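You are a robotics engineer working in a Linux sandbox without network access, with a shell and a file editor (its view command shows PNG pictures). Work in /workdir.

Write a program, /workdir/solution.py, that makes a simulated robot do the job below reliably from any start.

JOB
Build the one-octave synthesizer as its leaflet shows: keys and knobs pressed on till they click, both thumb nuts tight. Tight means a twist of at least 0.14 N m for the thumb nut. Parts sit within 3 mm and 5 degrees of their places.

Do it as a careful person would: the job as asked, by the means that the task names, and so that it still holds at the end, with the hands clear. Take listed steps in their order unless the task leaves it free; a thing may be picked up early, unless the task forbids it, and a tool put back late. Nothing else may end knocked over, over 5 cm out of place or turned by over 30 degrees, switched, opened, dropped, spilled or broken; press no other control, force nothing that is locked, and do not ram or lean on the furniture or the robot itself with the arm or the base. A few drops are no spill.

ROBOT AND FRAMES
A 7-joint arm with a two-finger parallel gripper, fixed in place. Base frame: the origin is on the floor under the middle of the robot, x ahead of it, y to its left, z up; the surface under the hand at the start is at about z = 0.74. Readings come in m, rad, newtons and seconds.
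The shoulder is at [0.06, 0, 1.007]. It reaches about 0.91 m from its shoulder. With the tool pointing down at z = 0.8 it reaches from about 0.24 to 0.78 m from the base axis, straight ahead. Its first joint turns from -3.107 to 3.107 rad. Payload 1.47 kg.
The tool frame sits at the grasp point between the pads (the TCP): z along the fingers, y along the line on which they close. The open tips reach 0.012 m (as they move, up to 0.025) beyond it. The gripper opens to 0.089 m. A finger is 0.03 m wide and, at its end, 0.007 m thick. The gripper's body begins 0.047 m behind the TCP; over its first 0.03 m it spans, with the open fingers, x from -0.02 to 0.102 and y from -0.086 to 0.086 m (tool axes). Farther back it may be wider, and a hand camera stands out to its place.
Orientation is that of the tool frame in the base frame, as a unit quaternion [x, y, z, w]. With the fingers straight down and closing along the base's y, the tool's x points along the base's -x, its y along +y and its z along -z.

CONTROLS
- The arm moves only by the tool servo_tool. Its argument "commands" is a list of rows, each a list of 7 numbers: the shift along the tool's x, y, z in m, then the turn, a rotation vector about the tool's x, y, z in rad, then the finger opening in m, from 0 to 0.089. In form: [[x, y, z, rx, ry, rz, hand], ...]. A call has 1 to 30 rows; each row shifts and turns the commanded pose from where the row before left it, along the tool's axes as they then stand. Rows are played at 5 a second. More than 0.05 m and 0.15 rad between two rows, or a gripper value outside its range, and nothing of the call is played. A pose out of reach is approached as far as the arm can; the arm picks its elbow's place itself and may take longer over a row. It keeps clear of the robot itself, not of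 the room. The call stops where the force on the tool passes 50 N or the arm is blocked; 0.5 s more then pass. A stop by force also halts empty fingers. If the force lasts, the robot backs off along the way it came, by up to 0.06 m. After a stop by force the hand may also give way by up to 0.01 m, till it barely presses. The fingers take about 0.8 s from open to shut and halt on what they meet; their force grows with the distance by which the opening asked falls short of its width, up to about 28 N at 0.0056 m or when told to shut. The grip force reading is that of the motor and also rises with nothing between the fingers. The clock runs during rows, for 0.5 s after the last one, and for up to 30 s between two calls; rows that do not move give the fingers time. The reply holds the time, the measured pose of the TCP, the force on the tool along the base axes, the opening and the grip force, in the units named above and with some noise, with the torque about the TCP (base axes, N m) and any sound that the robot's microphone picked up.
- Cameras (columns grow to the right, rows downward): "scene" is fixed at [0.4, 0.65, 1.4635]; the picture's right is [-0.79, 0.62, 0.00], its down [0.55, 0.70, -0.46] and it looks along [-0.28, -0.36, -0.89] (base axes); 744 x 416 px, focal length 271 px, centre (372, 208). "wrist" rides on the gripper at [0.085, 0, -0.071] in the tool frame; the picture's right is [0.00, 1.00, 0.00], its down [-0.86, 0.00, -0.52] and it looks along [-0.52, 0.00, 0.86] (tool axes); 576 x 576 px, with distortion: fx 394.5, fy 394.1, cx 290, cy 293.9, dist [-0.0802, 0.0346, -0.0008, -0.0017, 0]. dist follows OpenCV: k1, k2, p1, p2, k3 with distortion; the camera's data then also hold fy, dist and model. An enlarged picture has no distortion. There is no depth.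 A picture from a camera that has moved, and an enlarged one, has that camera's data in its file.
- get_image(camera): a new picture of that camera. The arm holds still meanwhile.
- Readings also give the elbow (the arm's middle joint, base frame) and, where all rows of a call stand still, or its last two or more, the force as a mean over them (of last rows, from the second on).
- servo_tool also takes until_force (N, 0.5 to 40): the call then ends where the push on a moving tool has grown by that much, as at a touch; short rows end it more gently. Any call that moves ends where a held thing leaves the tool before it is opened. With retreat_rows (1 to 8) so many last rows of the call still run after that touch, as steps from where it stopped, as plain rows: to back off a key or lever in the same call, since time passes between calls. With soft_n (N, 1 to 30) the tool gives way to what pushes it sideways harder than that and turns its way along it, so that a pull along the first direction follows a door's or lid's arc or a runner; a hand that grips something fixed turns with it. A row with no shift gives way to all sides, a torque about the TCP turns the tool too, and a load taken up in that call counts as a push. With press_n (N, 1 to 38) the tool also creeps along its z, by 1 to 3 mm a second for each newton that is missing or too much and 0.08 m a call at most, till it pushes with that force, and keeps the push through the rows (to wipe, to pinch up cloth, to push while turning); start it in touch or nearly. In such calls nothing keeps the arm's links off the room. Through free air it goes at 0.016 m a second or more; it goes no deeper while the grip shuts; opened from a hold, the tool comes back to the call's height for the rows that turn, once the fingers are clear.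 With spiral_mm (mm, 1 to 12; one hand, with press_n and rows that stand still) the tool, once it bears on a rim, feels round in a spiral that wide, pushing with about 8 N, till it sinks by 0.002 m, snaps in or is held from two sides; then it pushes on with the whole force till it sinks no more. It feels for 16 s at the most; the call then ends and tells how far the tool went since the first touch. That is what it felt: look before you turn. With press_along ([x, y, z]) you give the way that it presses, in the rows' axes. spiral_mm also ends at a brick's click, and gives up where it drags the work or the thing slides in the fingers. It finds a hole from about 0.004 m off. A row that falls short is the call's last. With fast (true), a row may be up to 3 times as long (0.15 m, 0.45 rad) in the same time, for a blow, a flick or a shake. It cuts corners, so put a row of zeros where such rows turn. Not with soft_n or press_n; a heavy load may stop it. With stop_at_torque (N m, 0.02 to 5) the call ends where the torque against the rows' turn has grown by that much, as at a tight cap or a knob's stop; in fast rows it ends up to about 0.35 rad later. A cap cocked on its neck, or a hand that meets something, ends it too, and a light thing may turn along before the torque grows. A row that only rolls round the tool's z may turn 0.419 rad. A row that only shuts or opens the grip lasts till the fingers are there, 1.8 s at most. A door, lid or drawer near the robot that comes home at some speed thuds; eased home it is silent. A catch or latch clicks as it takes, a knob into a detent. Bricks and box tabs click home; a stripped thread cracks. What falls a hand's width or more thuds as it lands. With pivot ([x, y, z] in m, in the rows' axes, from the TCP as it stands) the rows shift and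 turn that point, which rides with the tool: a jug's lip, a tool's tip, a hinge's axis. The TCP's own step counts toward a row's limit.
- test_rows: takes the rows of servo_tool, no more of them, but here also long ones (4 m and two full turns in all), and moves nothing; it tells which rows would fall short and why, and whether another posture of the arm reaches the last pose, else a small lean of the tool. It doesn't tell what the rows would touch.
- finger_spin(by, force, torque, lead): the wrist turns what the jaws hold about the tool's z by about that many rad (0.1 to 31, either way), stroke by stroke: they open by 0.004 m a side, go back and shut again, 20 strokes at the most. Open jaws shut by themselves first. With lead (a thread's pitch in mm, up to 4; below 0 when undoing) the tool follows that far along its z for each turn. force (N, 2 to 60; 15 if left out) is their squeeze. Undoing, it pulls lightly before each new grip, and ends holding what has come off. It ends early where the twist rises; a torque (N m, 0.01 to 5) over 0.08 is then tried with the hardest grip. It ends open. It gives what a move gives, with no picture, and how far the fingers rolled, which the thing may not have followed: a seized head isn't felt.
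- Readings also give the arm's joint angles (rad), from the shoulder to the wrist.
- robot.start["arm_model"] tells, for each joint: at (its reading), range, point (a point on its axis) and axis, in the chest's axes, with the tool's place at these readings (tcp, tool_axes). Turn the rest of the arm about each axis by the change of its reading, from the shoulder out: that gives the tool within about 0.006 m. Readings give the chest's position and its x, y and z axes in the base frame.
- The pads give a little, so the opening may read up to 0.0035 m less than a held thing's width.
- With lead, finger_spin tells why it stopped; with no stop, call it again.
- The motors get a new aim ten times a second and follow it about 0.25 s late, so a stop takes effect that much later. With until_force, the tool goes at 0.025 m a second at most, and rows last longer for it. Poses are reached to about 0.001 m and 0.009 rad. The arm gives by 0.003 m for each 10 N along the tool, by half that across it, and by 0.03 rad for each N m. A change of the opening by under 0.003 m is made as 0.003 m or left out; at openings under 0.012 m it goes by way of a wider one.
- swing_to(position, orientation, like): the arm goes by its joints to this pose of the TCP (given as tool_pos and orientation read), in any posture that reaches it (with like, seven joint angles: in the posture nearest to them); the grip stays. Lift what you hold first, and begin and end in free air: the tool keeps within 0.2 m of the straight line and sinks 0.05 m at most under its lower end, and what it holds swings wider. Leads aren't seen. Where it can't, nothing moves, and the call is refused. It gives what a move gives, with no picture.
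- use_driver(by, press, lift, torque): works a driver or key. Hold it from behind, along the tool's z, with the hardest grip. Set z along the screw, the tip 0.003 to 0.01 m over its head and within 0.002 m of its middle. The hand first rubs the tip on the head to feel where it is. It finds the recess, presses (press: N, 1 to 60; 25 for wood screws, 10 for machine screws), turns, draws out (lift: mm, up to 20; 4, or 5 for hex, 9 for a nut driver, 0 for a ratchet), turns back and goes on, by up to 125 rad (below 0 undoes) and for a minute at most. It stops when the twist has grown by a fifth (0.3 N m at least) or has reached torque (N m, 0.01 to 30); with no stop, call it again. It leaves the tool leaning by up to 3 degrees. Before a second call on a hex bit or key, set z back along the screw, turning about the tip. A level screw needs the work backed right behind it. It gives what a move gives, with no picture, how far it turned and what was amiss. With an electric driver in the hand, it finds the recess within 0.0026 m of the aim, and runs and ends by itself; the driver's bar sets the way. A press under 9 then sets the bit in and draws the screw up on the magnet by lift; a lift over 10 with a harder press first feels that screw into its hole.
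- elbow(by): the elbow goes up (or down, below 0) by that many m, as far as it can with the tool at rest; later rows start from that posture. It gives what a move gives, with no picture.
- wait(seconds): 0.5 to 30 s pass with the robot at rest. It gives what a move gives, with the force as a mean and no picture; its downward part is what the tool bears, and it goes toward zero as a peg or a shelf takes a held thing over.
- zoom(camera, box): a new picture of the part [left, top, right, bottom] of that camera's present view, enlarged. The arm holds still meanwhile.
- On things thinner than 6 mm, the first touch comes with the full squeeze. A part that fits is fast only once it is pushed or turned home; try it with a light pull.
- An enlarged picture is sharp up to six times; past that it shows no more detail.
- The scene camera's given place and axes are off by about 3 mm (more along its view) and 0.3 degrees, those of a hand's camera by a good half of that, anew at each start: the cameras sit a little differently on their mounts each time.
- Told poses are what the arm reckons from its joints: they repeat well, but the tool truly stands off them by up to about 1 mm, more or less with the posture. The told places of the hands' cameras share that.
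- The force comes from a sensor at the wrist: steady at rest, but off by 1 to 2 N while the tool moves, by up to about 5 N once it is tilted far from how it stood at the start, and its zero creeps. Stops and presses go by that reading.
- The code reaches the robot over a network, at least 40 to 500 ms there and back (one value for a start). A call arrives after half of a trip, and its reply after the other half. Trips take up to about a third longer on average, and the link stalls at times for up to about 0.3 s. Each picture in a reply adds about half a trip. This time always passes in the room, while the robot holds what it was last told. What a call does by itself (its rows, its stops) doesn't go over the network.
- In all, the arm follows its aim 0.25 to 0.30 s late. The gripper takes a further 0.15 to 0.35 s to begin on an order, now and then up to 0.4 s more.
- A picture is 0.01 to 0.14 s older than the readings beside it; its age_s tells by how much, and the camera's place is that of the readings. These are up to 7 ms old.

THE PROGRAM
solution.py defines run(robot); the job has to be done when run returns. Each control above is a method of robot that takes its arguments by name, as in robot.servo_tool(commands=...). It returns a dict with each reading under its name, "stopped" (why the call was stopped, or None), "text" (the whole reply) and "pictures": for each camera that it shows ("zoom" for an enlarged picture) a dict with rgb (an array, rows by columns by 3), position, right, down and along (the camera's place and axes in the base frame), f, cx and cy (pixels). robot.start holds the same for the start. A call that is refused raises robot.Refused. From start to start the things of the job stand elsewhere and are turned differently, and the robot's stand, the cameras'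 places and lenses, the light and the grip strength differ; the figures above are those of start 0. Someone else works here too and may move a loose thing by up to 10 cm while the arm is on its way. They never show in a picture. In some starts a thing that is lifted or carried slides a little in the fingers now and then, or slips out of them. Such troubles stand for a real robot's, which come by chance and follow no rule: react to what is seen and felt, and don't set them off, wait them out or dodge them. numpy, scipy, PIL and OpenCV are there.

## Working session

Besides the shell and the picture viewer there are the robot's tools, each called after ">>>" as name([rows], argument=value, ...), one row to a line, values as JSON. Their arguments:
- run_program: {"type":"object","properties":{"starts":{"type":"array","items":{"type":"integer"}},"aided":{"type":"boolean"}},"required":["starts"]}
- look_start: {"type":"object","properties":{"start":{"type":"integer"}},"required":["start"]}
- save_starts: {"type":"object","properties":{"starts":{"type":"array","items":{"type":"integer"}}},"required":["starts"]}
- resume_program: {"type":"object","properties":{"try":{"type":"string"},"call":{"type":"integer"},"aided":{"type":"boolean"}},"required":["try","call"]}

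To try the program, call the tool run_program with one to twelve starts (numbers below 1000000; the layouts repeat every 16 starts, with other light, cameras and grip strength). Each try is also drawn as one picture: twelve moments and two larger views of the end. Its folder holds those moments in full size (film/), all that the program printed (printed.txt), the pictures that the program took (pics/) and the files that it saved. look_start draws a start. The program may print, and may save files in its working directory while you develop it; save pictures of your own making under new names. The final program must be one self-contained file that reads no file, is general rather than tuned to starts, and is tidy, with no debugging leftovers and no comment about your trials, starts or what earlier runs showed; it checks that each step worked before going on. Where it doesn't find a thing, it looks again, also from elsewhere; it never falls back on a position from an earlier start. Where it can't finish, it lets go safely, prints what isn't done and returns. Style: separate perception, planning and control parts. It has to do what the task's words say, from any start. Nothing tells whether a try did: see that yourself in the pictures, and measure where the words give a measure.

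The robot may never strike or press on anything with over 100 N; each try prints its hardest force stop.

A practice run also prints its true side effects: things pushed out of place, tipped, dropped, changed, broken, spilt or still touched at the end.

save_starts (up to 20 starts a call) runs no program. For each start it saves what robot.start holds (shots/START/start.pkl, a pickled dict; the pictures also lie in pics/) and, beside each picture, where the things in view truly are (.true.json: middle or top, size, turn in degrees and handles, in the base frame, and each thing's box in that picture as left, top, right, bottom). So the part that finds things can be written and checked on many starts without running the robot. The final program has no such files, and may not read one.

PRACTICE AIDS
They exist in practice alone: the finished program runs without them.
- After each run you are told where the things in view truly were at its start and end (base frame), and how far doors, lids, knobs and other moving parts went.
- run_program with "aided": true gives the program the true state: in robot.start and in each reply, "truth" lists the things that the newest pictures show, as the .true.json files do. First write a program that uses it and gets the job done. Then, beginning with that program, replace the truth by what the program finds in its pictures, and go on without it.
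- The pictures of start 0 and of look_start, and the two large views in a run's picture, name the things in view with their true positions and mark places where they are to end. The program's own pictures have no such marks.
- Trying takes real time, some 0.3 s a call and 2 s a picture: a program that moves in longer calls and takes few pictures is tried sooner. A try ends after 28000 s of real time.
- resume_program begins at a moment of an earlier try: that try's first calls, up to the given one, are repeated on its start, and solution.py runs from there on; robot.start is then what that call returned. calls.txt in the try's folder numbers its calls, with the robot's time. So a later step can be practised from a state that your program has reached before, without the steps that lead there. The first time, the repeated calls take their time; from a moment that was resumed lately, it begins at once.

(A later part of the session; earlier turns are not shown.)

```bash
cd /workdir && ls runs | tail -20 && wc -l src/*.py
```

```text
019_start44
019_start45
019_start46
019_start47
020_start42
021_start35
021_start36
021_start37
021_start39
021_start41
021_start43
021_start46
022_start48
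022_start49
022_start50
022_start51
023_start48
023_start49
023_start50
023_start51
   248 src/a_geometry.py
   157 src/b_kit.py
   225 src/c_view.py
   511 src/d_find.py
   363 src/e_plan.py
   144 src/f_control.py
   393 src/g_job.py
    95 src/z_dev.py
  2136 total
```

```bash
cd /workdir && cat src/g_job.py
```

```text
# ======================================================================================================
# The job
# ======================================================================================================

NUT_TORQUE = 0.2  # N m, aimed at
NUT_TIGHT = 0.16  # N m, accepted where the pads slip first; the job asks for 0.14
THREAD_PITCH = 0.8  # mm
SAFE_HOVER = 78  # mm; a part's underside this high clears everything on the case


class Job:
    def __init__(self, robot):
        self.arm = Arm(robot)
        self.kinematics = Kinematics(robot.start)
        self.planner = Planner(self.kinematics, self.arm.camera)
        self.world = None
        self.grasp = None  # the last one made
        self.lookouts = []  # the poses from which the case's portraits were taken
        self.done = 0

    @property
    def needed(self):
        """How many parts of each kind should be lying about."""
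        held = [self.arm.held.kind] if self.arm.held else []
        return Counter(step.kind for step in STEPS[self.done:]) - Counter(held)

    # Getting about

    def obstacles(self):
        return self.world.obstacles() if self.world else []

    def travel(self, goal):
        """Goes up, across and down to a pose in free air."""
        arm = self.arm
        first, stops = self.planner.route(arm.joints, arm.aim, goal, arm.width, arm.held, self.obstacles())
        if stops is None:
            self.planner.failed.append(goal)
            raise Setback("there is no free way")
        if gap(arm.aim, first)[0] > 0.002:
            arm.move(first)
        for pose, joints in stops:
            way = [(self.kinematics.forward(between)[0], between) for between in np.linspace(arm.joints, joints, 6)[1:-1]]
            if not arm.swing(pose, joints):
                for via, posture in way + [(pose, joints)]:
                    if not arm.swing(via, posture):
                        arm.move(via)
        if gap(arm.aim, goal)[0] > 0.002:
            arm.move(goal)
        if np.greater(gap(arm.pose, goal), (0.005, 0.05)).any():
            self.planner.failed.append(goal)
            raise Setback("the arm didn't get there")

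    # Looking

    def look_from(self, tools):
        """Pictures from those of the poses that the arm gets to."""
        if not self.arm.held:
            self.arm.grip(0.089)
        views = []
        for tool in tools:
            if tool is not None:
                with suppress(Setback):
                    self.travel(tool)
                    views.append(self.arm.look())
        return views

    def above(self, point, distance, veer=0.0):
        return self.planner.overhead(np.r_[point[:2], TABLE_Z], distance, self.obstacles(), veer)

    def either_side(self, point, distance, veer=0.0):
        """Two viewpoints that show how high the things round a point are."""
        aside = turn(z=self.kinematics.bearing(point) + veer)[:3, 1] * distance / 4
        return [self.above(point + side * aside, distance, veer) for side in (-1, 1)]

    def find_case(self):
        """Looks over the table from high up, for its edges, the case and the leaflet."""
        views = []
        for radius, lean in ((0.46, 0.15), (0.36, 0.0), (0.55, 0.1)):
            tools = []
            for bearing in np.arange(105, -75, -35) * DEG:
                tool = hand_down(bearing, np.arcsin(-self.arm.camera[0, 2]) + lean)
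                tools.append(shift(*self.kinematics.polar(radius, bearing, 0.56) - (tool @ self.arm.camera)[:3, 3]) @ tool)
            views += self.look_from(tools)
            table = Table(views)
            found = [result for view in views for result in Scan(view, table, []).things(rests("case"))]
            best = max(found, key=lambda result: result.support, default=None)
            if best and best.support > 0.6:
                self.world = World(table, best.thing)
                return
        raise Failure("the case isn't to be seen")

    def calibrate_camera(self):
        """Looks at the case from several sides, to measure it and the camera's place; tells whether that worked."""
        case = self.world.case
        stations = (0, 0.5, 0.36), (90, 0.1, 0.22), (90, 0.6, 0.24), (0, 0, 0.2), (-90, 0.1, 0.22), (-140, 0.45, 0.26)
        tools = [self.planner.viewpoint(case.centre, distance, heading(case.pose[:3, 1]) + yaw * DEG, pitch, self.obstacles())
                 for yaw, pitch, distance in stations]
        result = calibrate(self.look_from(tools), case)
        if result:
            self.arm.mount, self.world.case = result
        return bool(result)

    def take_portraits(self):
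        """Pictures of the case as it now is, against which a part that falls on it will show."""
        self.lookouts = self.either_side(self.world.case.centre, 0.32)
        self.world.portraits = self.look_from(self.lookouts)

    def take_stock(self, tools):
        """Updates the case's place and the loose parts with pictures from these poses."""
        self.world.update(self.look_from(tools + (self.lookouts if self.world.lost else [])), self.needed)

    def survey(self, distance=0.42, veer=0.0):
        """Looks at all of the table that the arm can reach."""
        points = []
        for count, radius in enumerate(np.arange(0.2 + 0.38 * distance, 0.82, 0.76 * distance)):
            ring = [self.kinematics.polar(radius, bearing) for bearing in np.arange(-2.2, 2.2, 0.02) * (-1) ** count]
            ring = [point for point in ring if self.world.table.margin(point) > 0.04]
            stops = int(np.ceil(len(ring) * 0.02 * radius / (0.52 * distance))) + 1
            points += [ring[i] for i in np.linspace(0, len(ring) - 1, stops).astype(int) if ring]
        self.take_stock([self.above(point, distance, veer) for point in points])

    # Taking and laying down

    def miss(self, thing, reason):
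        """Forgets a part that couldn't be taken; gives the setback that has it looked for."""
        self.world.forget([thing])
        self.planner.doubted.append(thing.centre)
        return Setback(reason, thing.centre, thing.kind)

    def inspect(self, thing, grasp):
        """Finds a part exactly, from just short of the grasp; tells whether the grasp still suits it."""
        self.travel(short_of(grasp.pose(thing)))
        view = self.arm.look()
        result = identify(view, thing, self.world.obstacles(without=thing))
        if result.support < (0.55 if thing.grounded else 0.35):
            raise self.miss(thing, f"the {thing.kind} isn't where it was seen")
        same = result.thing.kind == thing.kind and gap(result.thing.pose, thing.pose)[1] < 25 * DEG
        thing.kind, thing.shape, thing.pose = result.thing.kind, result.thing.shape, result.thing.pose
        if same and thing.kind == "END key" and grasp.up is None:
            # The end key is a plain bar; only its label tells which end goes to the back.
            thing.evidence += label_darkness(view, thing, 50) - label_darkness(view, thing, -50)
            if thing.evidence < 1.5:
                thing.pose, thing.evidence = thing.pose @ turn(z=np.pi), 2.5 - thing.evidence
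                return False
        return same

    def pick(self, thing, grasp):
        """Takes a part up; False if the close look calls for another grasp."""
        arm = self.arm
        arm.grip(max(grasp.opening, 0.04))
        if not self.inspect(thing, grasp):
            return False
        tool = grasp.pose(thing)
        tool = tool if thing.grounded else unrolled(tool)
        arm.opening = grasp.opening
        arm.settle(shift(z=0.024) @ tool)
        arm.move(tool, step=0.005, guard=4)
        if gap(arm.pose, tool)[0] > (0.0025 if thing.grounded else 0.006):
            arm.rise(0.04)
            self.planner.failed += [] if thing.grounded else [tool]
            raise self.miss(thing, f"the fingers met something beside the {thing.kind}")
        arm.grip(0.0)
        self.world.forget([thing])
        self.grasp, arm.held = grasp, self.see_gripped(thing, grasp)
        if arm.held is None or not arm.rise(0.035, guard=None if thing.grounded else 8):
            arm.release(0.016)
            arm.rise(0.04)
            raise self.miss(thing, f"the fingers didn't get the {thing.kind}")
        return True

    def see_gripped(self, thing, grasp):
        """How a part sits between the shut fingers; None if it doesn't."""
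        view, play = self.arm.look(), abs(grasp.skew)
        closed = max(0.006, grasp.width - 0.004 - 0.06 * play) < self.arm.width < grasp.width + 0.004
        if not thing.grounded or self.world.case.hides(thing.centre[None], view.eye):
            held = closed or (not thing.grounded and self.arm.width > 0.006)
            return thing.at(inverse(view.hand.pose) @ thing.pose) if held else None
        result = max((fit_on_table(view, grasp.turned(thing, angle), 0.002 + 0.012 * play, 0.02 + play / 4, self.obstacles())
                      for angle in {0, grasp.skew / 2, grasp.skew}), key=lambda result: result.support)
        return thing.at(inverse(view.hand.pose) @ result.thing.pose) if closed and result.support > 0.3 else None

    def put_down(self):
        """Lays the held part on a free spot of the table, the way up that its grasp is meant for."""
        arm = self.arm
        goal, tool = self.planner.set_down(self.world, arm.held, UP if self.grasp.up is None else self.grasp.up, arm.aim)
        if goal is None:
            self.planner.failed.clear()
            raise Setback("there is no free spot on the table")
        self.travel(shift(z=0.03) @ tool)
        if not arm.move(tool, step=0.005, guard=3) and gap(arm.pose, tool)[0] > 0.012:
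            arm.rise(0.03)
            self.planner.crowded.append(goal.centre)
            raise Setback("something is in the way on the table", goal.centre)
        arm.release(0.012)
        back = shift(z=0.01) @ arm.aim @ shift(z=-0.02)
        arm.move(back, shift(z=0.035) @ back, step=0.015)
        self.world.loose.append(goal)

    # Fitting

    def see_held(self, view):
        """Checks how the part sits in the fingers; it may have slid down or swung between the pads."""
        held, tool = self.arm.held, view.hand.pose
        pads = tool @ shift(z=tip_length(self.arm.width) - 0.004)
        thing, others = held.at(tool @ held.pose), [self.world.case]
        still = fit(view, thing, pads, np.zeros(6), others)
        slid = fit(view, thing, pads, [0.002, 0.0005, 0.008, 0.005, 0.25, 0.005], others)
        if slid.support > max(0.35, still.support + 0.1):
            self.arm.held = held.at(inverse(tool) @ slid.thing.pose)

    def see_case(self, view, reach):
        """Measures where the case stands, past the hand and what it holds."""
        case = self.world.case
        result = fit(view, case, case.pose, [reach, reach, 0.0015, 0, 0, 6 * reach], view.load)
        if result.support < 0.4:
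            raise Setback("the case isn't where it was", case.centre)
        self.world.case = result.thing

    def over_place(self, step, height):
        """The pose of the tool that holds the part over its place, with its underside at this height (mm)."""
        held, place = self.arm.held, step.pose(self.world.case, height)
        if step.kind not in ROUND:
            return place @ inverse(held.pose)
        for yaw in (90, 60, 120, 30, 150, 0, 180):
            tool = place @ turn(z=yaw * DEG - heading(held.pose[0, :3])) @ inverse(held.pose)
            if clearance([hand(tool, self.arm.width)], self.world.fixtures[1:]) > 0.02:
                break
        return tool

    def underside(self):
        """The heights (mm) of the corners of the held part's underside."""
        corners = self.arm.held.shape.corners
        pose = inverse(self.world.case.pose) @ self.arm.pose @ self.arm.held.pose
        return transform(pose, corners[corners[:, 2] < MM])[:, 2] / MM

    def lower_into_place(self, step):
        """Lines the held part up over its pins and lowers it on to them."""
        arm, fitting = self.arm, FITTINGS[step.kind]
        self.travel(self.over_place(step, SAFE_HOVER))
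        view = arm.look()
        self.see_held(view)
        self.see_case(view, 0.007)
        for dx, dy in ((0, 0), (0, 0), (0, -1), (0, 1), (0.8, 0), (-0.8, 0)):
            arm.settle(self.over_place(step, fitting.hover))
            view = arm.look()
            self.see_held(view)
            self.see_case(view, 0.004 if step.kind in ROUND else 0.002)
            aside = shift(*self.world.case.pose[:3, :3] @ (dx * MM, dy * MM, 0))
            arm.settle(aside @ self.over_place(step, fitting.hover))
            for _ in range(3):
                drop = self.over_place(step, fitting.release)[2, 3] - arm.aim[2, 3]
                if arm.move(shift(z=drop) @ arm.aim, step=0.0015, guard=5, soft=1.5):
                    break
                if step.kind in ROUND:
                    if self.underside().max() > fitting.engaged:
                        arm.feel_for_hole()
                    break
            self.see_held(arm.look())
            if self.underside().max() < fitting.engaged:
                return
            arm.rise((fitting.hover + 2 - self.underside().min()) * MM)
        arm.held.evidence -= 4
        raise Setback(f"the {step.name} doesn't go on")

    def touch(self, step):
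        """Feels with the shut fingers whether a part is down in its place; gives the pose of that touch, or None."""
        arm = self.arm
        top = transform(step.pose(self.world.case), (0, FITTINGS[step.kind].press_y * MM, SHAPES[step.kind].high[2]))
        contact = shift(*top) @ hand_down(heading(arm.aim[:3, 0])) @ shift(z=-tip_length(0.0))
        arm.move(shift(z=0.016) @ contact)
        arm.grip(0.0)
        felt = not arm.move(shift(z=-0.007) @ contact, step=0.002, guard=3)
        proud = arm.pose[2, 3] - contact[2, 3]
        arm.move(shift(z=max(proud, 0) + 0.005) @ contact)
        return contact if felt and abs(proud) < 0.0035 else None

    def press_home(self, step, clicks):
        """Presses on a part with the shut fingers until it clicks, if it is one that does."""
        arm, forces = self.arm, FITTINGS[step.kind].forces
        contact = self.touch(step)
        if contact is None:
            arm.rise(0.03)
            raise Setback(f"the {step.name} isn't down in its place", arm.pose[:3, 3], step.kind)
        inward = -turn(z=self.kinematics.bearing(contact[:3, 3]))[:3, 0]
        for force in forces:
            if arm.clicks == clicks:
                # The arm yields outward under a push, so it aims a little inward to keep the case from sliding.
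                arm.move(shift(*0.03 * (0.12 * inward - UP)) @ contact, step=0.0015, guard=force)
                arm.move(shift(z=0.005) @ contact)
        arm.rise(0.03)
        if forces and arm.clicks == clicks:
            raise Failure(f"the {step.name} doesn't click")

    def tighten(self, step):
        """Takes a new, upright hold of the nut on its stud, screws it down and feels whether it is down."""
        arm = self.arm
        tips = transform(arm.pose @ arm.held.pose, (0, 0, 0.0055))
        upright = shift(*tips) @ hand_down(heading(arm.aim[:3, 0])) @ shift(z=-tip_length(arm.width))
        arm.release(0.01)
        arm.settle(upright)
        tight = any(arm.spin(NUT_TORQUE, THREAD_PITCH) >= NUT_TIGHT for _ in range(7))
        arm.grip(0.036)
        arm.move(shift(z=0.02) @ upright)
        down = self.touch(step) is not None
        arm.rise(0.03)
        if not (tight and down):
            raise Failure(f"the {step.name} doesn't get tight")

    def fit_part(self, step):
        clicks = self.arm.clicks
        self.lower_into_place(step)
        if step.kind == "thumb nut":
            self.tighten(step)
        else:
            self.arm.release(0.006)
            self.arm.rise(0.02)
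            self.press_home(step, clicks)

    # The steps

    def recover(self, setback, attempt):
        """Looks again, where the trouble was and, if a part is still missing, everywhere; then frees the hand."""
        world, veer = self.world, 0.5 * (attempt % 3 - 1)
        world.lost = setback.lost or world.lost
        if setback.place is not None:
            self.take_stock(self.either_side(setback.place, 0.33, veer))
        for distance in (0.36, 0.27, 0.44):
            if world.missing(self.needed) and (spare := world.surplus(self.needed)):
                self.take_stock([self.above(thing.centre, 0.24, veer) for thing in spare])
            if world.missing(self.needed):
                self.survey(distance, veer)
            if not world.lost:
                break
        else:
            raise Failure(f"the {world.lost} isn't to be found")
        if self.arm.held:
            self.put_down()

    def carry_out(self, step):
        """Gets a part ready, fits it, and starts over after a setback."""
        world, planner, setback = self.world, self.planner, None
        planner.failed, planner.doubted, planner.crowded = [], [], []
        for attempt in range(30):
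            try:
                if setback:
                    self.recover(setback, attempt)
                    setback = None
                thing, grasp = planner.next_pick(world, step.kind)
                if thing is None:
                    planner.failed.clear()
                    parts = [thing for thing in world.loose if thing.kind == step.kind]
                    world.forget(parts[:1])
                    raise Setback(f"no {step.kind} can be taken", parts[0].centre if parts else None, step.kind)
                if self.pick(thing, grasp):
                    if grasp.up is None:
                        return self.fit_part(step)
                    self.put_down()
            except Setback as trouble:
                print(f"{step.name}: {trouble}")
                setback = trouble
        raise Failure(f"the {step.name} can't be fitted")

    def build(self):
        self.arm.rise(0.1)
        if not any(self.find_case() or self.calibrate_camera() for _ in range(3)):
            raise Failure("the case can't be measured")
        self.take_portraits()
        self.survey()
        for step in STEPS:
            self.carry_out(step)
            self.done += 1
            self.world.case = replace(self.world.case, shape=assembly(self.done))
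            self.take_portraits()

    def stand_clear(self):
        """Lays down what is still held, and takes the hand out of the way."""
        for _ in range(3):
            with suppress(Setback):
                if self.arm.held:
                    self.put_down()
        if not self.arm.held:
            self.look_from(self.lookouts[:1])


def run(robot):
    job = Job(robot)
    try:
        job.build()
    except (Failure, robot.Refused) as trouble:
        print(f"Gave up: {trouble}")
        job.stand_clear()
    left = [step.name for step in STEPS[job.done:]]
    print("Not done: " + ", ".join(left) if left else "The synthesizer is built.")
```

```bash
cd /workdir && cat src/e_plan.py src/f_control.py
```

```text
# ======================================================================================================
# Planning
# ======================================================================================================

STAND = Thing("stand", Shape([cylinder(0, 0, 120, 600, 1100)], spacing=25), np.eye(4))
FINGER_HALF_WIDTH = 0.015


class Kinematics:
    """The arm's joints, with the elbow kept straight above the line from the shoulder to the wrist."""

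    FREE = [0, 1, 3, 4, 5, 6]

    def __init__(self, start):
        model = start["arm_model"]
        chest = shift(*start["chest position"])
        chest[:3, :3] = np.array(start["chest axes"]).T
        self.zero, self.range = np.array(model["at"]), np.array(model["range"])
        self.pivots, self.axes = transform(chest, model["point"]), unit(np.array(model["axis"]) @ chest[:3, :3].T)
        self.tool = shift(*model["tcp"])
        self.tool[:3, :3] = np.array(model["tool_axes"]).T
        self.tool = chest @ self.tool
        self.shoulder = self.pivots[0]

    def forward(self, joints):
        """The tool's pose, and a point on each joint's axis with that axis."""
        motion, pivots, axes = np.eye(4), [], []
        for pivot, axis, angle in zip(self.pivots, self.axes, joints - self.zero):
            pivots.append(transform(motion, pivot))
            axes.append(motion[:3, :3] @ axis)
            step = turn(*axis * angle)
            step[:3, 3] = pivot - step[:3, :3] @ pivot
            motion = motion @ step
        return motion @ self.tool, np.array(pivots), np.array(axes)

    def bearing(self, point):
        return heading(point[:2] - self.shoulder[:2])

    def polar(self, radius, bearing, height=0.0):
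        return np.r_[self.shoulder[:2] + radius * np.array([np.cos(bearing), np.sin(bearing)]), TABLE_Z + height]

    def radius(self, point):
        return np.linalg.norm(point[:2] - self.shoulder[:2])

    def follow(self, joints, pose):
        """The joint angles for a pose of the tool that are reached from the given ones; None if there are none."""
        joints = joints.copy()
        for _ in range(25):
            tool, pivots, axes = self.forward(joints)
            error = difference(tool, pose).reshape(2, 3) @ tool[:3, :3].T * [[1], [0.3]]
            if np.linalg.norm(error) < 2e-4:
                return joints
            rates = np.c_[np.cross(axes, tool[:3, 3] - pivots), 0.3 * axes][self.FREE]
            step = rates @ np.linalg.solve(rates.T @ rates + 1e-4 * np.eye(6), error.ravel())
            joints[self.FREE] += step / max(1, 2 * np.abs(step).max())
        return None

    def solve(self, pose):
        """Joint angles for a pose of the tool, well inside their ranges; None if there are none."""
        wrist = transform(pose, (0, 0, -0.247))
        if np.linalg.norm(wrist - self.shoulder) > 0.725:
            return None
        bearing = self.bearing(wrist)
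        roll = wrap(bearing - heading(pose[:3, 1]) - np.pi / 2)
        for twist in (0.0, 1.3, -1.3):
            if (joints := self.follow(np.array([bearing, 0.3, 0, 1.5, twist, 1.2, roll]), pose)) is not None:
                joints = wrap(joints - self.range.mean(1)) + self.range.mean(1)
                inside = (joints > self.range[:, 0] + 0.12) & (joints < self.range[:, 1] - 0.12)
                if inside.all() and joints[3] > 0.55 and abs(joints[4]) < 2 and abs(joints[5]) > 0.2:
                    return joints
        return None


def clearance(movers, obstacles, far=0.03):
    """The least room, up to `far`, between any of the movers and any of the obstacles."""
    room = far
    for mover in movers:
        points = mover.points
        for obstacle in obstacles:
            if obstacle.distance(points, 2 * far) < 2 * far:
                room = min(room, obstacle.distance(points, far), mover.distance(obstacle.points, far))
    return room


def lowest(things):
    """The height of the things' lowest point above the table."""
    return min(thing.corners[:, 2].min() for thing in things) - TABLE_Z


def carried(tool, opening, held):
    """The hand at a pose, with what it holds; the pose of `held` is in the tool's frame."""
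    return [hand(tool, opening)] + ([held.at(tool @ held.pose)] if held else [])


@dataclass
class Grasp:
    tool: np.ndarray  # the tool's pose in the part's frame
    width: float  # of what lies between the pads
    middle: np.ndarray  # of what lies between the pads, in the part's frame
    cost: float
    up: np.ndarray = None  # the part's axis that is to point up when it is set down; None to fit it at once
    skew: float = 0.0  # the angle by which the closing fingers turn the part
    opening: float = 0.0

    def pose(self, thing):
        return thing.pose @ self.tool

    def turned(self, thing, angle):
        return thing.at(swivel(transform(thing.pose, self.middle), angle) @ thing.pose)


def pinch(thing, tips, **details):
    """The grasp whose finger tips are at this pose, centred on what lies between the pads."""
    x, y, z = transform(inverse(tips), thing.points).T
    between = (np.abs(x) < FINGER_HALF_WIDTH) & (z < 0)
    if not between.any() or (width := np.ptp(y[between])) > 0.078:
        return []
    tool = tips @ shift(0, y[between].min() + width / 2, -tip_length(width))
    return [Grasp(inverse(thing.pose) @ tool, width, thing.shape.points[between].mean(0), **details)]


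def short_of(tool):
    """The pose from which a part is looked at before it is taken."""
    return shift(z=0.022) @ tool @ shift(z=-0.028)


def unrolled(tool):
    """The pose turned about the finger tips so that the pads are upright."""
    tips = tool @ shift(z=tip_length(0.0))
    line = unit(tips[:3, 1] * (1, 1, 0)) @ tips[:3, :3]
    return tips @ turn(*np.cross((0, 1, 0), line)) @ shift(z=-tip_length(0.0))


def level_directions(thing):
    """The headings along which the hand can lie with its pads flat on the thing."""
    if turns_unseen(thing):
        return np.arange(12) * 30 * DEG
    flattest = thing.pose[:3, np.argmin(np.abs(thing.pose[2, :3]) - [0, 0.1, 0])]
    return heading(flattest) + np.arange(4) * 90 * DEG


def fitting_grasps(thing):
    """The grasps with which an upright part can go straight on to the case."""
    fitting = FITTINGS[thing.kind]
    place = thing.pose @ shift(*np.array(fitting.pinch) * MM)
    return [grasp for yaw in fitting.yaws for grasp in pinch(thing, place @ hand_down(yaw * DEG), cost=0)]


def next_rests(thing):
    """The axes of a part that may point up after its next quarter turn on the way to upright."""
    x, y, z = np.eye(3)
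    if thing.kind in WHITE_ORDER:  # too long to be held by its ends, it goes by way of standing on its head
        return [z if abs(thing.pose[2, 1]) > 0.9 else y]
    if thing.pose[2, 2] > -0.9:
        return [z]
    return [x, -x, y, -y] if thing.kind in ROUND else [x, -x]


def righting_grasps(thing):
    """The grasps with which a quarter turn about the pads' line brings a part nearer to upright."""
    grasps = []
    for up, (side, pitch) in product(next_rests(thing), ((1, -25), (1, -30), (-1, 60), (-1, 55))):
        level = unit(thing.pose[:3, :3] @ up * (1, 1, 0))
        hold = hand_down(heading(side * level), pitch * DEG)
        # A long part is held some way from the end on which it stands, or is going to stand.
        height, depth = (0.022 * (np.ptp(thing.corners @ axis) > 0.1) for axis in (UP, level))
        height += 0.002 + FINGER_HALF_WIDTH * abs(hold[2, 0])
        depth += (thing.corners @ level).min() - 0.001 + FINGER_HALF_WIDTH * abs(hold[:3, 0] @ level)
        tips = thing.centre + level * (depth - thing.centre @ level)
        grasps += pinch(thing, shift(*tips[:2], TABLE_Z + height) @ hold, cost=1 + (side < 0) * 0.3, up=up)
    return grasps


def moving_grasps(thing):
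    """The grasps with which a part can be carried to another spot on the table, lying about as it does."""
    level, grasps = thing.levelled(), []
    for yaw in level_directions(level):
        along = turn(z=yaw)[:3, 0]
        half = np.ptp(level.corners @ along) / 2
        spare = np.clip(half - FINGER_HALF_WIDTH, 0, 0.06)
        utmost = 0.008 if thing.kind in ROUND else min(half + FINGER_HALF_WIDTH - 0.009, 0.06)
        offsets = np.linspace(-utmost, utmost, 13 if spare else 5)
        ways = [(offset, 0, depth) for offset in offsets for depth in (0.002, 0.005, 0.008, 0.011, 0.015, 0.02)]
        if spare > 0.01 and thing.grounded and thing.kind != "panel":
            ways += product((0, spare, -spare), (15, -15, 30, -30, 42, -42), [0.002])
        for (offset, skew, depth), pitch in product(ways, (0, 15, -15, 30, 40, 50, 58)):
            hold = hand_down(yaw + skew * DEG, pitch * DEG)
            tips = thing.centre + offset * along + FINGER_HALF_WIDTH * hold[2, 0] * unit(hold[:3, 0] * (1, 1, 0))
            near = thing.points[np.abs((thing.points - thing.centre) @ along - offset) < FINGER_HALF_WIDTH, 2]
            if near.min() + depth < near.max() - 0.005 and (depth < 0.006 or abs(pitch) < 20):
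                tips[2] = near.min() + depth + FINGER_HALF_WIDTH * abs(hold[2, 0])
                cost = (2 + abs(pitch) / 50 + abs(skew) / 10 + 100 * (depth - 0.002)
                        + 5 * abs(offset) + 100 * max(0, abs(offset) - spare))
                up = level.pose[2, :3]
                if not thing.grounded:  # the closing pads square it up by themselves
                    line = hold[:3, 1] @ thing.pose[:3, :3]
                    up = unit(up - line * (up @ line))
                grasps += pinch(thing, shift(*tips) @ hold, cost=cost, up=up, skew=skew * DEG)
    return grasps


class Planner:
    """Chooses grasps, spots on the table and ways through the air."""

    def __init__(self, kinematics, camera):
        self.kinematics, self.camera = kinematics, camera
        self.failed = []  # poses of the tool that the arm turned out not to reach
        self.doubted = []  # places where a part couldn't be taken
        self.crowded = []  # places where nothing more should be laid down

    def posture(self, tool, obstacles):
        """Joint angles for a pose, if there are any that keep the forearm off the obstacles."""
        if any(np.less(gap(tool, pose), (0.06, 0.2)).all() for pose in self.failed):
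            return None
        joints = self.kinematics.solve(tool)
        return joints if joints is not None and self._arm_is_free(joints, obstacles) else None

    def _accessible(self, tool, obstacles):
        """Tells whether the arm gets to a pose near the table, and to those on its way there."""
        return all(self.posture(shift(z=z) @ pose, obstacles) is not None
                   for pose, z in ((tool, 0), (tool, 0.06), (short_of(tool), 0), (short_of(tool), 0.03)))

    def _arm_is_free(self, joints, obstacles):
        pivots = self.kinematics.forward(joints)[1]
        forearm = np.linspace(pivots[3], pivots[5], 6)
        return forearm[:, 2].min() > TABLE_Z + 0.09 and all(thing.distance(forearm) > 0.07 for thing in obstacles)

    def _awkwardness(self, tool):
        """How far the wrist has to turn for a pose, 0 to 1."""
        return abs(wrap(self.kinematics.bearing(tool[:3, 3]) - heading(tool[:3, 1]) - np.pi / 2)) / np.pi

    def _first_feasible(self, thing, grasps, obstacles, room):
        for grasp in sorted(grasps, key=lambda g: g.cost + self._awkwardness(thing.pose @ g.tool)):
            for slack in (0.016, 0.009, 0.005) if room < 0.002 else (0.016, 0.009):
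                grasp = replace(grasp, opening=min(grasp.width + slack, 0.089))
                tool = grasp.pose(thing)
                movers = [hand(tool, grasp.opening)]
                if lowest(movers) > 0.0005 and clearance(movers, obstacles + [STAND], 0.01) > room:
                    if clearance(movers, [thing], 0.01) > 0.001 and self._accessible(tool, obstacles):
                        return grasp
                    break
        return None

    def useful_grasp(self, thing, obstacles, room=0.003):
        """A grasp for fitting an upright part, or for righting one that isn't."""
        grasps = fitting_grasps(thing) if thing.upright else righting_grasps(thing)
        return self._first_feasible(thing, grasps, obstacles, room)

    def moving_grasp(self, thing, obstacles):
        grasps = moving_grasps(thing)
        return (self._first_feasible(thing, grasps, obstacles, 0.003)
                or self._first_feasible(thing, grasps, obstacles, 0.001))

    def _doubts(self, thing):
        return sum(np.linalg.norm(place - thing.centre) < 0.015 for place in self.doubted)

    def next_pick(self, world, kind):
        """The part to take next, and how, in order to get one of this kind fitted."""
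        for thing in world.loose:
            if not thing.grounded and (grasp := self.moving_grasp(thing, world.obstacles(without=thing))):
                return thing, grasp
        parts = [thing for thing in world.loose if thing.kind == kind and thing.grounded]
        parts = [thing for thing in parts if self._doubts(thing) < 2] or parts
        parts.sort(key=lambda thing: (not thing.upright, np.linalg.norm(thing.centre - world.case.centre)))
        for choose in (self.useful_grasp, self.moving_grasp):
            for thing in parts:
                if grasp := choose(thing, world.obstacles(without=thing)):
                    return thing, grasp
        for thing in parts:
            if grasp := self.moving_grasp(thing, world.fixtures):
                fingers = hand(grasp.pose(thing), grasp.opening)
                for other in world.loose:
                    if other is not thing and clearance([fingers], [other]) < 0.004:
                        if aside := self.moving_grasp(other, world.obstacles(without=other)):
                            self.crowded += [thing.centre, other.centre]
                            return other, aside
        return None, None

    def set_down(self, world, held, up, tool_now):
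        """A pose of the tool that lays the held part, with its axis `up` upward, where it is easy to take again."""
        obstacles, reach = world.obstacles(), self.kinematics
        rest = held.at(upending(up))
        size = np.linalg.norm(held.shape.high - held.shape.low) / 2
        spots = [reach.polar(radius, bearing, 0.01) for radius in np.arange(0.32, 0.65, 0.03)
                 for bearing in np.arange(-2.2, 2.2, 0.03 / radius)]
        spots = [spot for spot in spots if world.table.margin(spot) > size + 0.03]

        def cost(spot):
            room = min(thing.distance([spot]) for thing in obstacles)
            detour = np.linalg.norm(spot - tool_now[:3, 3]) + 0.5 * np.linalg.norm(spot - world.case.centre)
            crowding = sum(np.linalg.norm(place - spot) < size + 0.05 for place in self.crowded)
            return detour + 8 * max(0.0, min(size, 0.06) + 0.025 - room) + 0.3 * crowding

        opening = min(np.ptp(held.corners[:, 1]) + 0.012, 0.089)
        for spot in sorted(spots, key=cost)[:120:2]:
            options = []
            for yaw in np.arange(0, 360, 20) * DEG:
                goal = lying(rest, *spot[:2], yaw)
                tool = self._gentlest(goal.pose @ inverse(held.pose), held, opening)
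                goal = lying(goal.levelled(), *spot[:2])
                options.append((self._awkwardness(tool) + 0.2 * gap(tool, tool_now)[1], goal, tool))
            for _, goal, tool in sorted(options, key=lambda option: option[0]):
                if (clearance([goal], obstacles) > 0.012 and clearance([hand(tool, opening)], obstacles) > 0.006
                        and self._accessible(tool, obstacles) and self.useful_grasp(goal, obstacles, 0.006)):
                    return goal, tool
        return None, None

    @staticmethod
    def _gentlest(tool, held, opening):
        """Eases a steep pitch by as much as the part rights by itself, and lets it just clear the table."""
        pitch = np.arctan2(tool[2, 0], -tool[2, 2])
        limit = 8 * DEG if np.ptp(held.at(tool @ held.pose).corners[:, 2]) < 0.06 else 0.0
        ease = np.clip(np.clip(pitch, -27 * DEG, 57 * DEG) - pitch, -limit, limit)
        tool = tool @ shift(*held.centre) @ turn(y=ease) @ shift(*-held.centre)
        return shift(z=0.0007 - lowest(carried(tool, opening, held) + [hand(tool, opening - 0.012)])) @ tool

    def viewpoint(self, point, distance, yaw, pitch, obstacles):
        """A pose from which the camera has the point a little above the picture's middle; None if it is blocked."""
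        tool = hand_down(yaw, pitch)
        camera = tool @ self.camera
        tool = shift(*point - transform(camera, (0, -0.2 * distance, distance))) @ tool
        free = clearance([hand(tool, 0.089)], obstacles + [STAND], 0.04) > 0.03
        return tool if free and self.posture(tool, obstacles) is not None else None

    def overhead(self, point, distance, obstacles, veer=0.0):
        """A viewpoint as nearly straight above a point as the arm and the obstacles allow."""
        level = np.arcsin(-self.camera[0, 2])
        for lean, farther, aside in product((0, 0.15, 0.3, -0.2, 0.45), (1, 1.25), (veer, 0, 0.6, -0.6)):
            yaw = self.kinematics.bearing(point) + aside
            if (tool := self.viewpoint(point, distance * farther, yaw, level + lean, obstacles)) is not None:
                return tool
        return None

    def route(self, joints, start, goal, opening, held, obstacles):
        """Poses with joint angles between which the arm can swing: above the start, on the way, above the goal."""
        def raised(tool, height):
            return shift(z=max(0.0, height - lowest(carried(tool, opening, held)))) @ tool

        def drawn_in(tool):
            inward = max(0.0, self.kinematics.radius(tool[:3, 3]) - 0.5)
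            return shift(*-inward * turn(z=self.kinematics.bearing(tool[:3, 3]))[:3, 0]) @ tool

        for height, detour in product((0.045, 0.07, 0.1, 0.15, 0.22, 0.34), (False, True)):
            first, last = raised(start, height), raised(goal, height)
            poses = [drawn_in(first), drawn_in(last), last] if detour else [last]
            postures = [self.kinematics.solve(pose) for pose in poses]
            if any(posture is None for posture in postures):
                continue
            begin = self.kinematics.follow(joints, first)
            if begin is not None and all(self._swing_is_free(a, b, opening, held, obstacles) for a, b in zip([begin] + postures, postures)):
                return first, list(zip(poses, postures))
        return None, None

    def _swing_is_free(self, start, end, opening, held, obstacles):
        for joints in np.linspace(start, end, 3 + int(np.abs((end - start) * (16, 16, 8, 12, 6, 6, 4)).max())):
            movers = carried(self.kinematics.forward(joints)[0], opening, held)
            if lowest(movers) < 0.03 or clearance(movers, obstacles, 0.02) < 0.015:
                return False
            if not self._arm_is_free(joints, obstacles[:2]):
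                return False
        return True


# ======================================================================================================
# Control
# ======================================================================================================

class Setback(Exception):
    """Something didn't go as planned; the step is tried again after a look at `place`, or for the `lost` kind of part."""

    def __init__(self, reason, place=None, lost=None):
        super().__init__(reason)
        self.place, self.lost = place, lost


class Failure(Exception):
    """Something went wrong that another try wouldn't mend."""


class Arm:
    """Moves the tool and the fingers, and keeps track of the commanded pose and of what is held."""

    def __init__(self, robot):
        self.robot, self.reading = robot, robot.start
        self.aim, self.opening = self.pose, min(robot.start["width"], 0.089)
        self.camera = inverse(self.pose) @ View(robot.start["pictures"]["wrist"], np.eye(4)).told
        self.looks = 0
        self.mount = np.eye(4)
        self.held = None  # a Thing, with its pose in the tool's frame
        self.clicks = 0

    @property
    def pose(self):
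        pose = shift(*self.reading["tool_pos"])
        pose[:3, :3] = Rotation.from_quat(self.reading["orientation"]).as_matrix()
        return pose

    @property
    def joints(self):
        return np.array(self.reading["joint angles"])

    @property
    def width(self):
        return self.reading["width"]

    def _note(self, reading):
        """Takes in a reply; tells whether the call ran to its end."""
        self.reading = reading
        self.clicks += any(sound in str(reading.get("heard")) for sound in ("snap", "click"))
        distance, angle = gap(self.aim, self.pose)
        if reading["stopped"] or distance > 0.002:
            self.aim = shift(*self.pose[:3, 3] - self.aim[:3, 3]) @ self.aim
        if angle > 0.02:
            self.aim = self.pose
        return not reading["stopped"]

    def _check_hold(self):
        if self.held and self.reading["stopped"]:
            self._note(self.robot.wait(seconds=1.0))
        if self.held and self.width < 0.005:
            kind, self.held = self.held.kind, None
            raise Setback(f"the {kind} slipped out of the fingers", self.pose[:3, 3], kind)

    def _rows(self, start, end, step):
        twist = difference(start, end)
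        count = int(max(1, np.ceil(np.linalg.norm(twist[:3]) / step), np.ceil(np.linalg.norm(twist[3:]) / 0.14)))
        twist /= count
        return [[*twist[:3] @ turn(*twist[3:] * i)[:3, :3], *twist[3:], self.opening] for i in range(count)]

    def move(self, *poses, step=0.04, guard=None, soft=None):
        """Goes straight through the poses; with a guard, only until the push grows by that many newtons."""
        rows = [row for start, end in zip((self.aim, *poses), poses) for row in self._rows(start, end, step)]
        rows.append([0] * 6 + [self.opening])
        options = {name: value for name, value in (("until_force", guard), ("soft_n", soft)) if value}
        arrived = True
        for first in range(0, len(rows), 30):
            if arrived:
                for row in rows[first:first + 30]:
                    self.aim = self.aim @ nudge(row[:6])
                arrived = self._note(self.robot.servo_tool(commands=np.array(rows[first:first + 30]).tolist(), **options))
        self._check_hold()
        return arrived

    def rise(self, height, guard=None):
        return self.move(shift(z=height) @ self.aim, guard=guard)

    def settle(self, pose):
        """Goes to a pose exactly. The arm ignores very small steps, so the last one is made large enough."""
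        for _ in range(3):
            if not self.move(shift(z=0.004) @ pose @ turn(z=0.025), pose):
                return False
            if gap(pose, self.pose)[0] < 0.0009:
                break
            self.aim = shift(*self.pose[:3, 3] - self.aim[:3, 3]) @ self.aim
        return True

    def swing(self, pose, joints):
        """Goes to a pose by the joints; False if that is refused."""
        quaternion = Rotation.from_matrix(pose[:3, :3]).as_quat()
        try:
            reading = self.robot.swing_to(position=pose[:3, 3].tolist(), orientation=quaternion.tolist(),
                                          like=joints.tolist())
        except self.robot.Refused:
            return False
        self.aim = pose
        arrived = self._note(reading)
        self._check_hold()
        if not arrived and gap(pose, self.pose)[0] > 0.005:
            self.rise(0.03, guard=10)
            raise Setback("the arm was stopped on its way", self.pose[:3, 3])
        return True

    def feel_for_hole(self):
        """Feels round in a small spiral, pushing lightly, till the held part sinks."""
        self._note(self.robot.servo_tool(commands=[[0, 0, 0, 0, 0, 0, self.opening]] * 2, press_n=8, spiral_mm=2.5))
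        self.aim = self.pose
        self._check_hold()

    def grip(self, opening):
        if opening != self.opening:
            self.opening = opening
            self._note(self.robot.servo_tool(commands=[[0, 0, 0, 0, 0, 0, float(opening)]]))

    def release(self, slack):
        self.held = None
        self.grip(min(self.width + slack, 0.089))

    def spin(self, torque, pitch):
        """Screws down what is between the fingers, by some turns; gives the twist at which it stuck, if it did."""
        reading = self.robot.finger_spin(by=31, force=15, torque=torque, lead=pitch)
        self._note(reading)
        self.aim, self.opening = self.pose, self.width
        ending = reading["stopped"] or ""
        slipped = re.search(r"(\d+\.\d+) N m", ending)
        return torque if "torque asked for" in ending else float(slipped[1]) if slipped else 0.0

    def look(self):
        """A picture from the wrist."""
        self._note(self.robot.wait(seconds=0.5))
        view = View(self.robot.get_image(camera="wrist")["pictures"]["wrist"], self.mount)
        self.looks += 1  # the camera's told place on the tool is averaged over all pictures
        self.camera = self.camera @ nudge(difference(self.camera, inverse(self.pose) @ view.told) / self.looks)
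        view.hand = hand(view.told @ inverse(self.camera), max(self.width, 0.0))
        view.load = carried(view.hand.pose, 0.0, self.held)[1:]
        return view
```

```bash
cd /workdir && for s in 48 49 50 51; do echo "== $s"; grep -v '^ ' runs/023_start$s/out.txt | uniq -c | head -70; done
```

```text
== 48
      1 DROP black key 255 [113.  22. 117.]
      1 black key 3: the black key slipped out of the fingers
      1 DROP black key 377 [121. -48. 100.]
      1 black key 4: the black key slipped out of the fingers
      1 DROP EB key 627 [-46. -81. 114.]
      1 white key 3 (E): the EB key slipped out of the fingers
      1 DROP CF key 707 [-51. -74. 115.]
      1 white key 4 (F): the CF key slipped out of the fingers
      1 DROP DGA key 788 [-59. -54. 113.]
      1 white key 5 (G): the DGA key slipped out of the fingers
      1 DROP DGA key 875 [ -4. -47. 117.]
      1 white key 6 (A): the DGA key slipped out of the fingers
      1 DROP EB key 959 [ 54. -72. 117.]
      1 white key 7 (B): the EB key slipped out of the fingers
      1 white key 7 (B): there is no free way
      1 The synthesizer is built.
      1 cpu 162.327966924
== 49
      1 black key 2: the black key slipped out of the fingers
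      1 DROP black key 255 [ 75. -42. 110.]
      1 black key 3: the black key slipped out of the fingers
      1 DROP CF key 465 [-88. -55. 119.]
      1 white key 1 (C): the CF key slipped out of the fingers
      1 DROP DGA key 709 [-88.   4. 117.]
      1 white key 6 (A): the DGA key slipped out of the fingers
      1 DROP EB key 781 [ 28. -55. 117.]
      1 white key 7 (B): the EB key slipped out of the fingers
      1 DROP panel 941 [ 59.  35. 105.]
      2 panel: the panel slipped out of the fingers
      1 panel: the fingers didn't get the panel
     26 panel: there is no free spot on the table
      1 Gave up: the panel can't be fitted
      1 Not done: panel, left thumb nut, right thumb nut, red knob, yellow knob, green knob, blue knob
      1 cpu 396.677112308
== 50
      1 DROP CF key 408 [-83. -75. 116.]
      1 white key 1 (C): the CF key slipped out of the fingers
      1 DROP DGA key 603 [-68. -39. 117.]
      1 white key 5 (G): the DGA key slipped out of the fingers
      1 DROP DGA key 699 [-11. -44. 117.]
      1 white key 6 (A): the DGA key slipped out of the fingers
      1 DROP END key 862 [ 27. -74. 115.]
      1 white key 8 (C): the END key slipped out of the fingers
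      1 DROP thumb nut 1021 [  8. -35. 104.]
      2 right thumb nut: the thumb nut slipped out of the fingers
      1 right thumb nut: the fingers didn't get the thumb nut
      1 DROP yellow knob 1243 [ 21.   8. 103.]
      1 yellow knob: the yellow knob slipped out of the fingers
      1 green knob: the green knob slipped out of the fingers
      1 blue knob: the blue knob slipped out of the fingers
      1 blue knob: the blue knob doesn't go on
      1 The synthesizer is built.
      1 cpu 177.566319888
== 51
      2 black key 4: the black key slipped out of the fingers
      2 black key 5: the black key slipped out of the fingers
      1 white key 1 (C): the CF key slipped out of the fingers
      1 DROP DGA key 614 [-72. -75. 115.]
      1 white key 2 (D): the DGA key slipped out of the fingers
      1 white key 4 (F): there is no free way
      1 white key 4 (F): the CF key slipped out of the fingers
      1 DROP DGA key 902 [ 20. -66. 116.]
      1 white key 6 (A): the DGA key slipped out of the fingers
      3 panel: the panel slipped out of the fingers
      1 panel: the fingers didn't get the panel
     26 panel: there is no free spot on the table
      1 Gave up: the panel can't be fitted
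      1 Not done: panel, left thumb nut, right thumb nut, red knob, yellow knob, green knob, blue knob
      1 cpu 448.81620743900004
```

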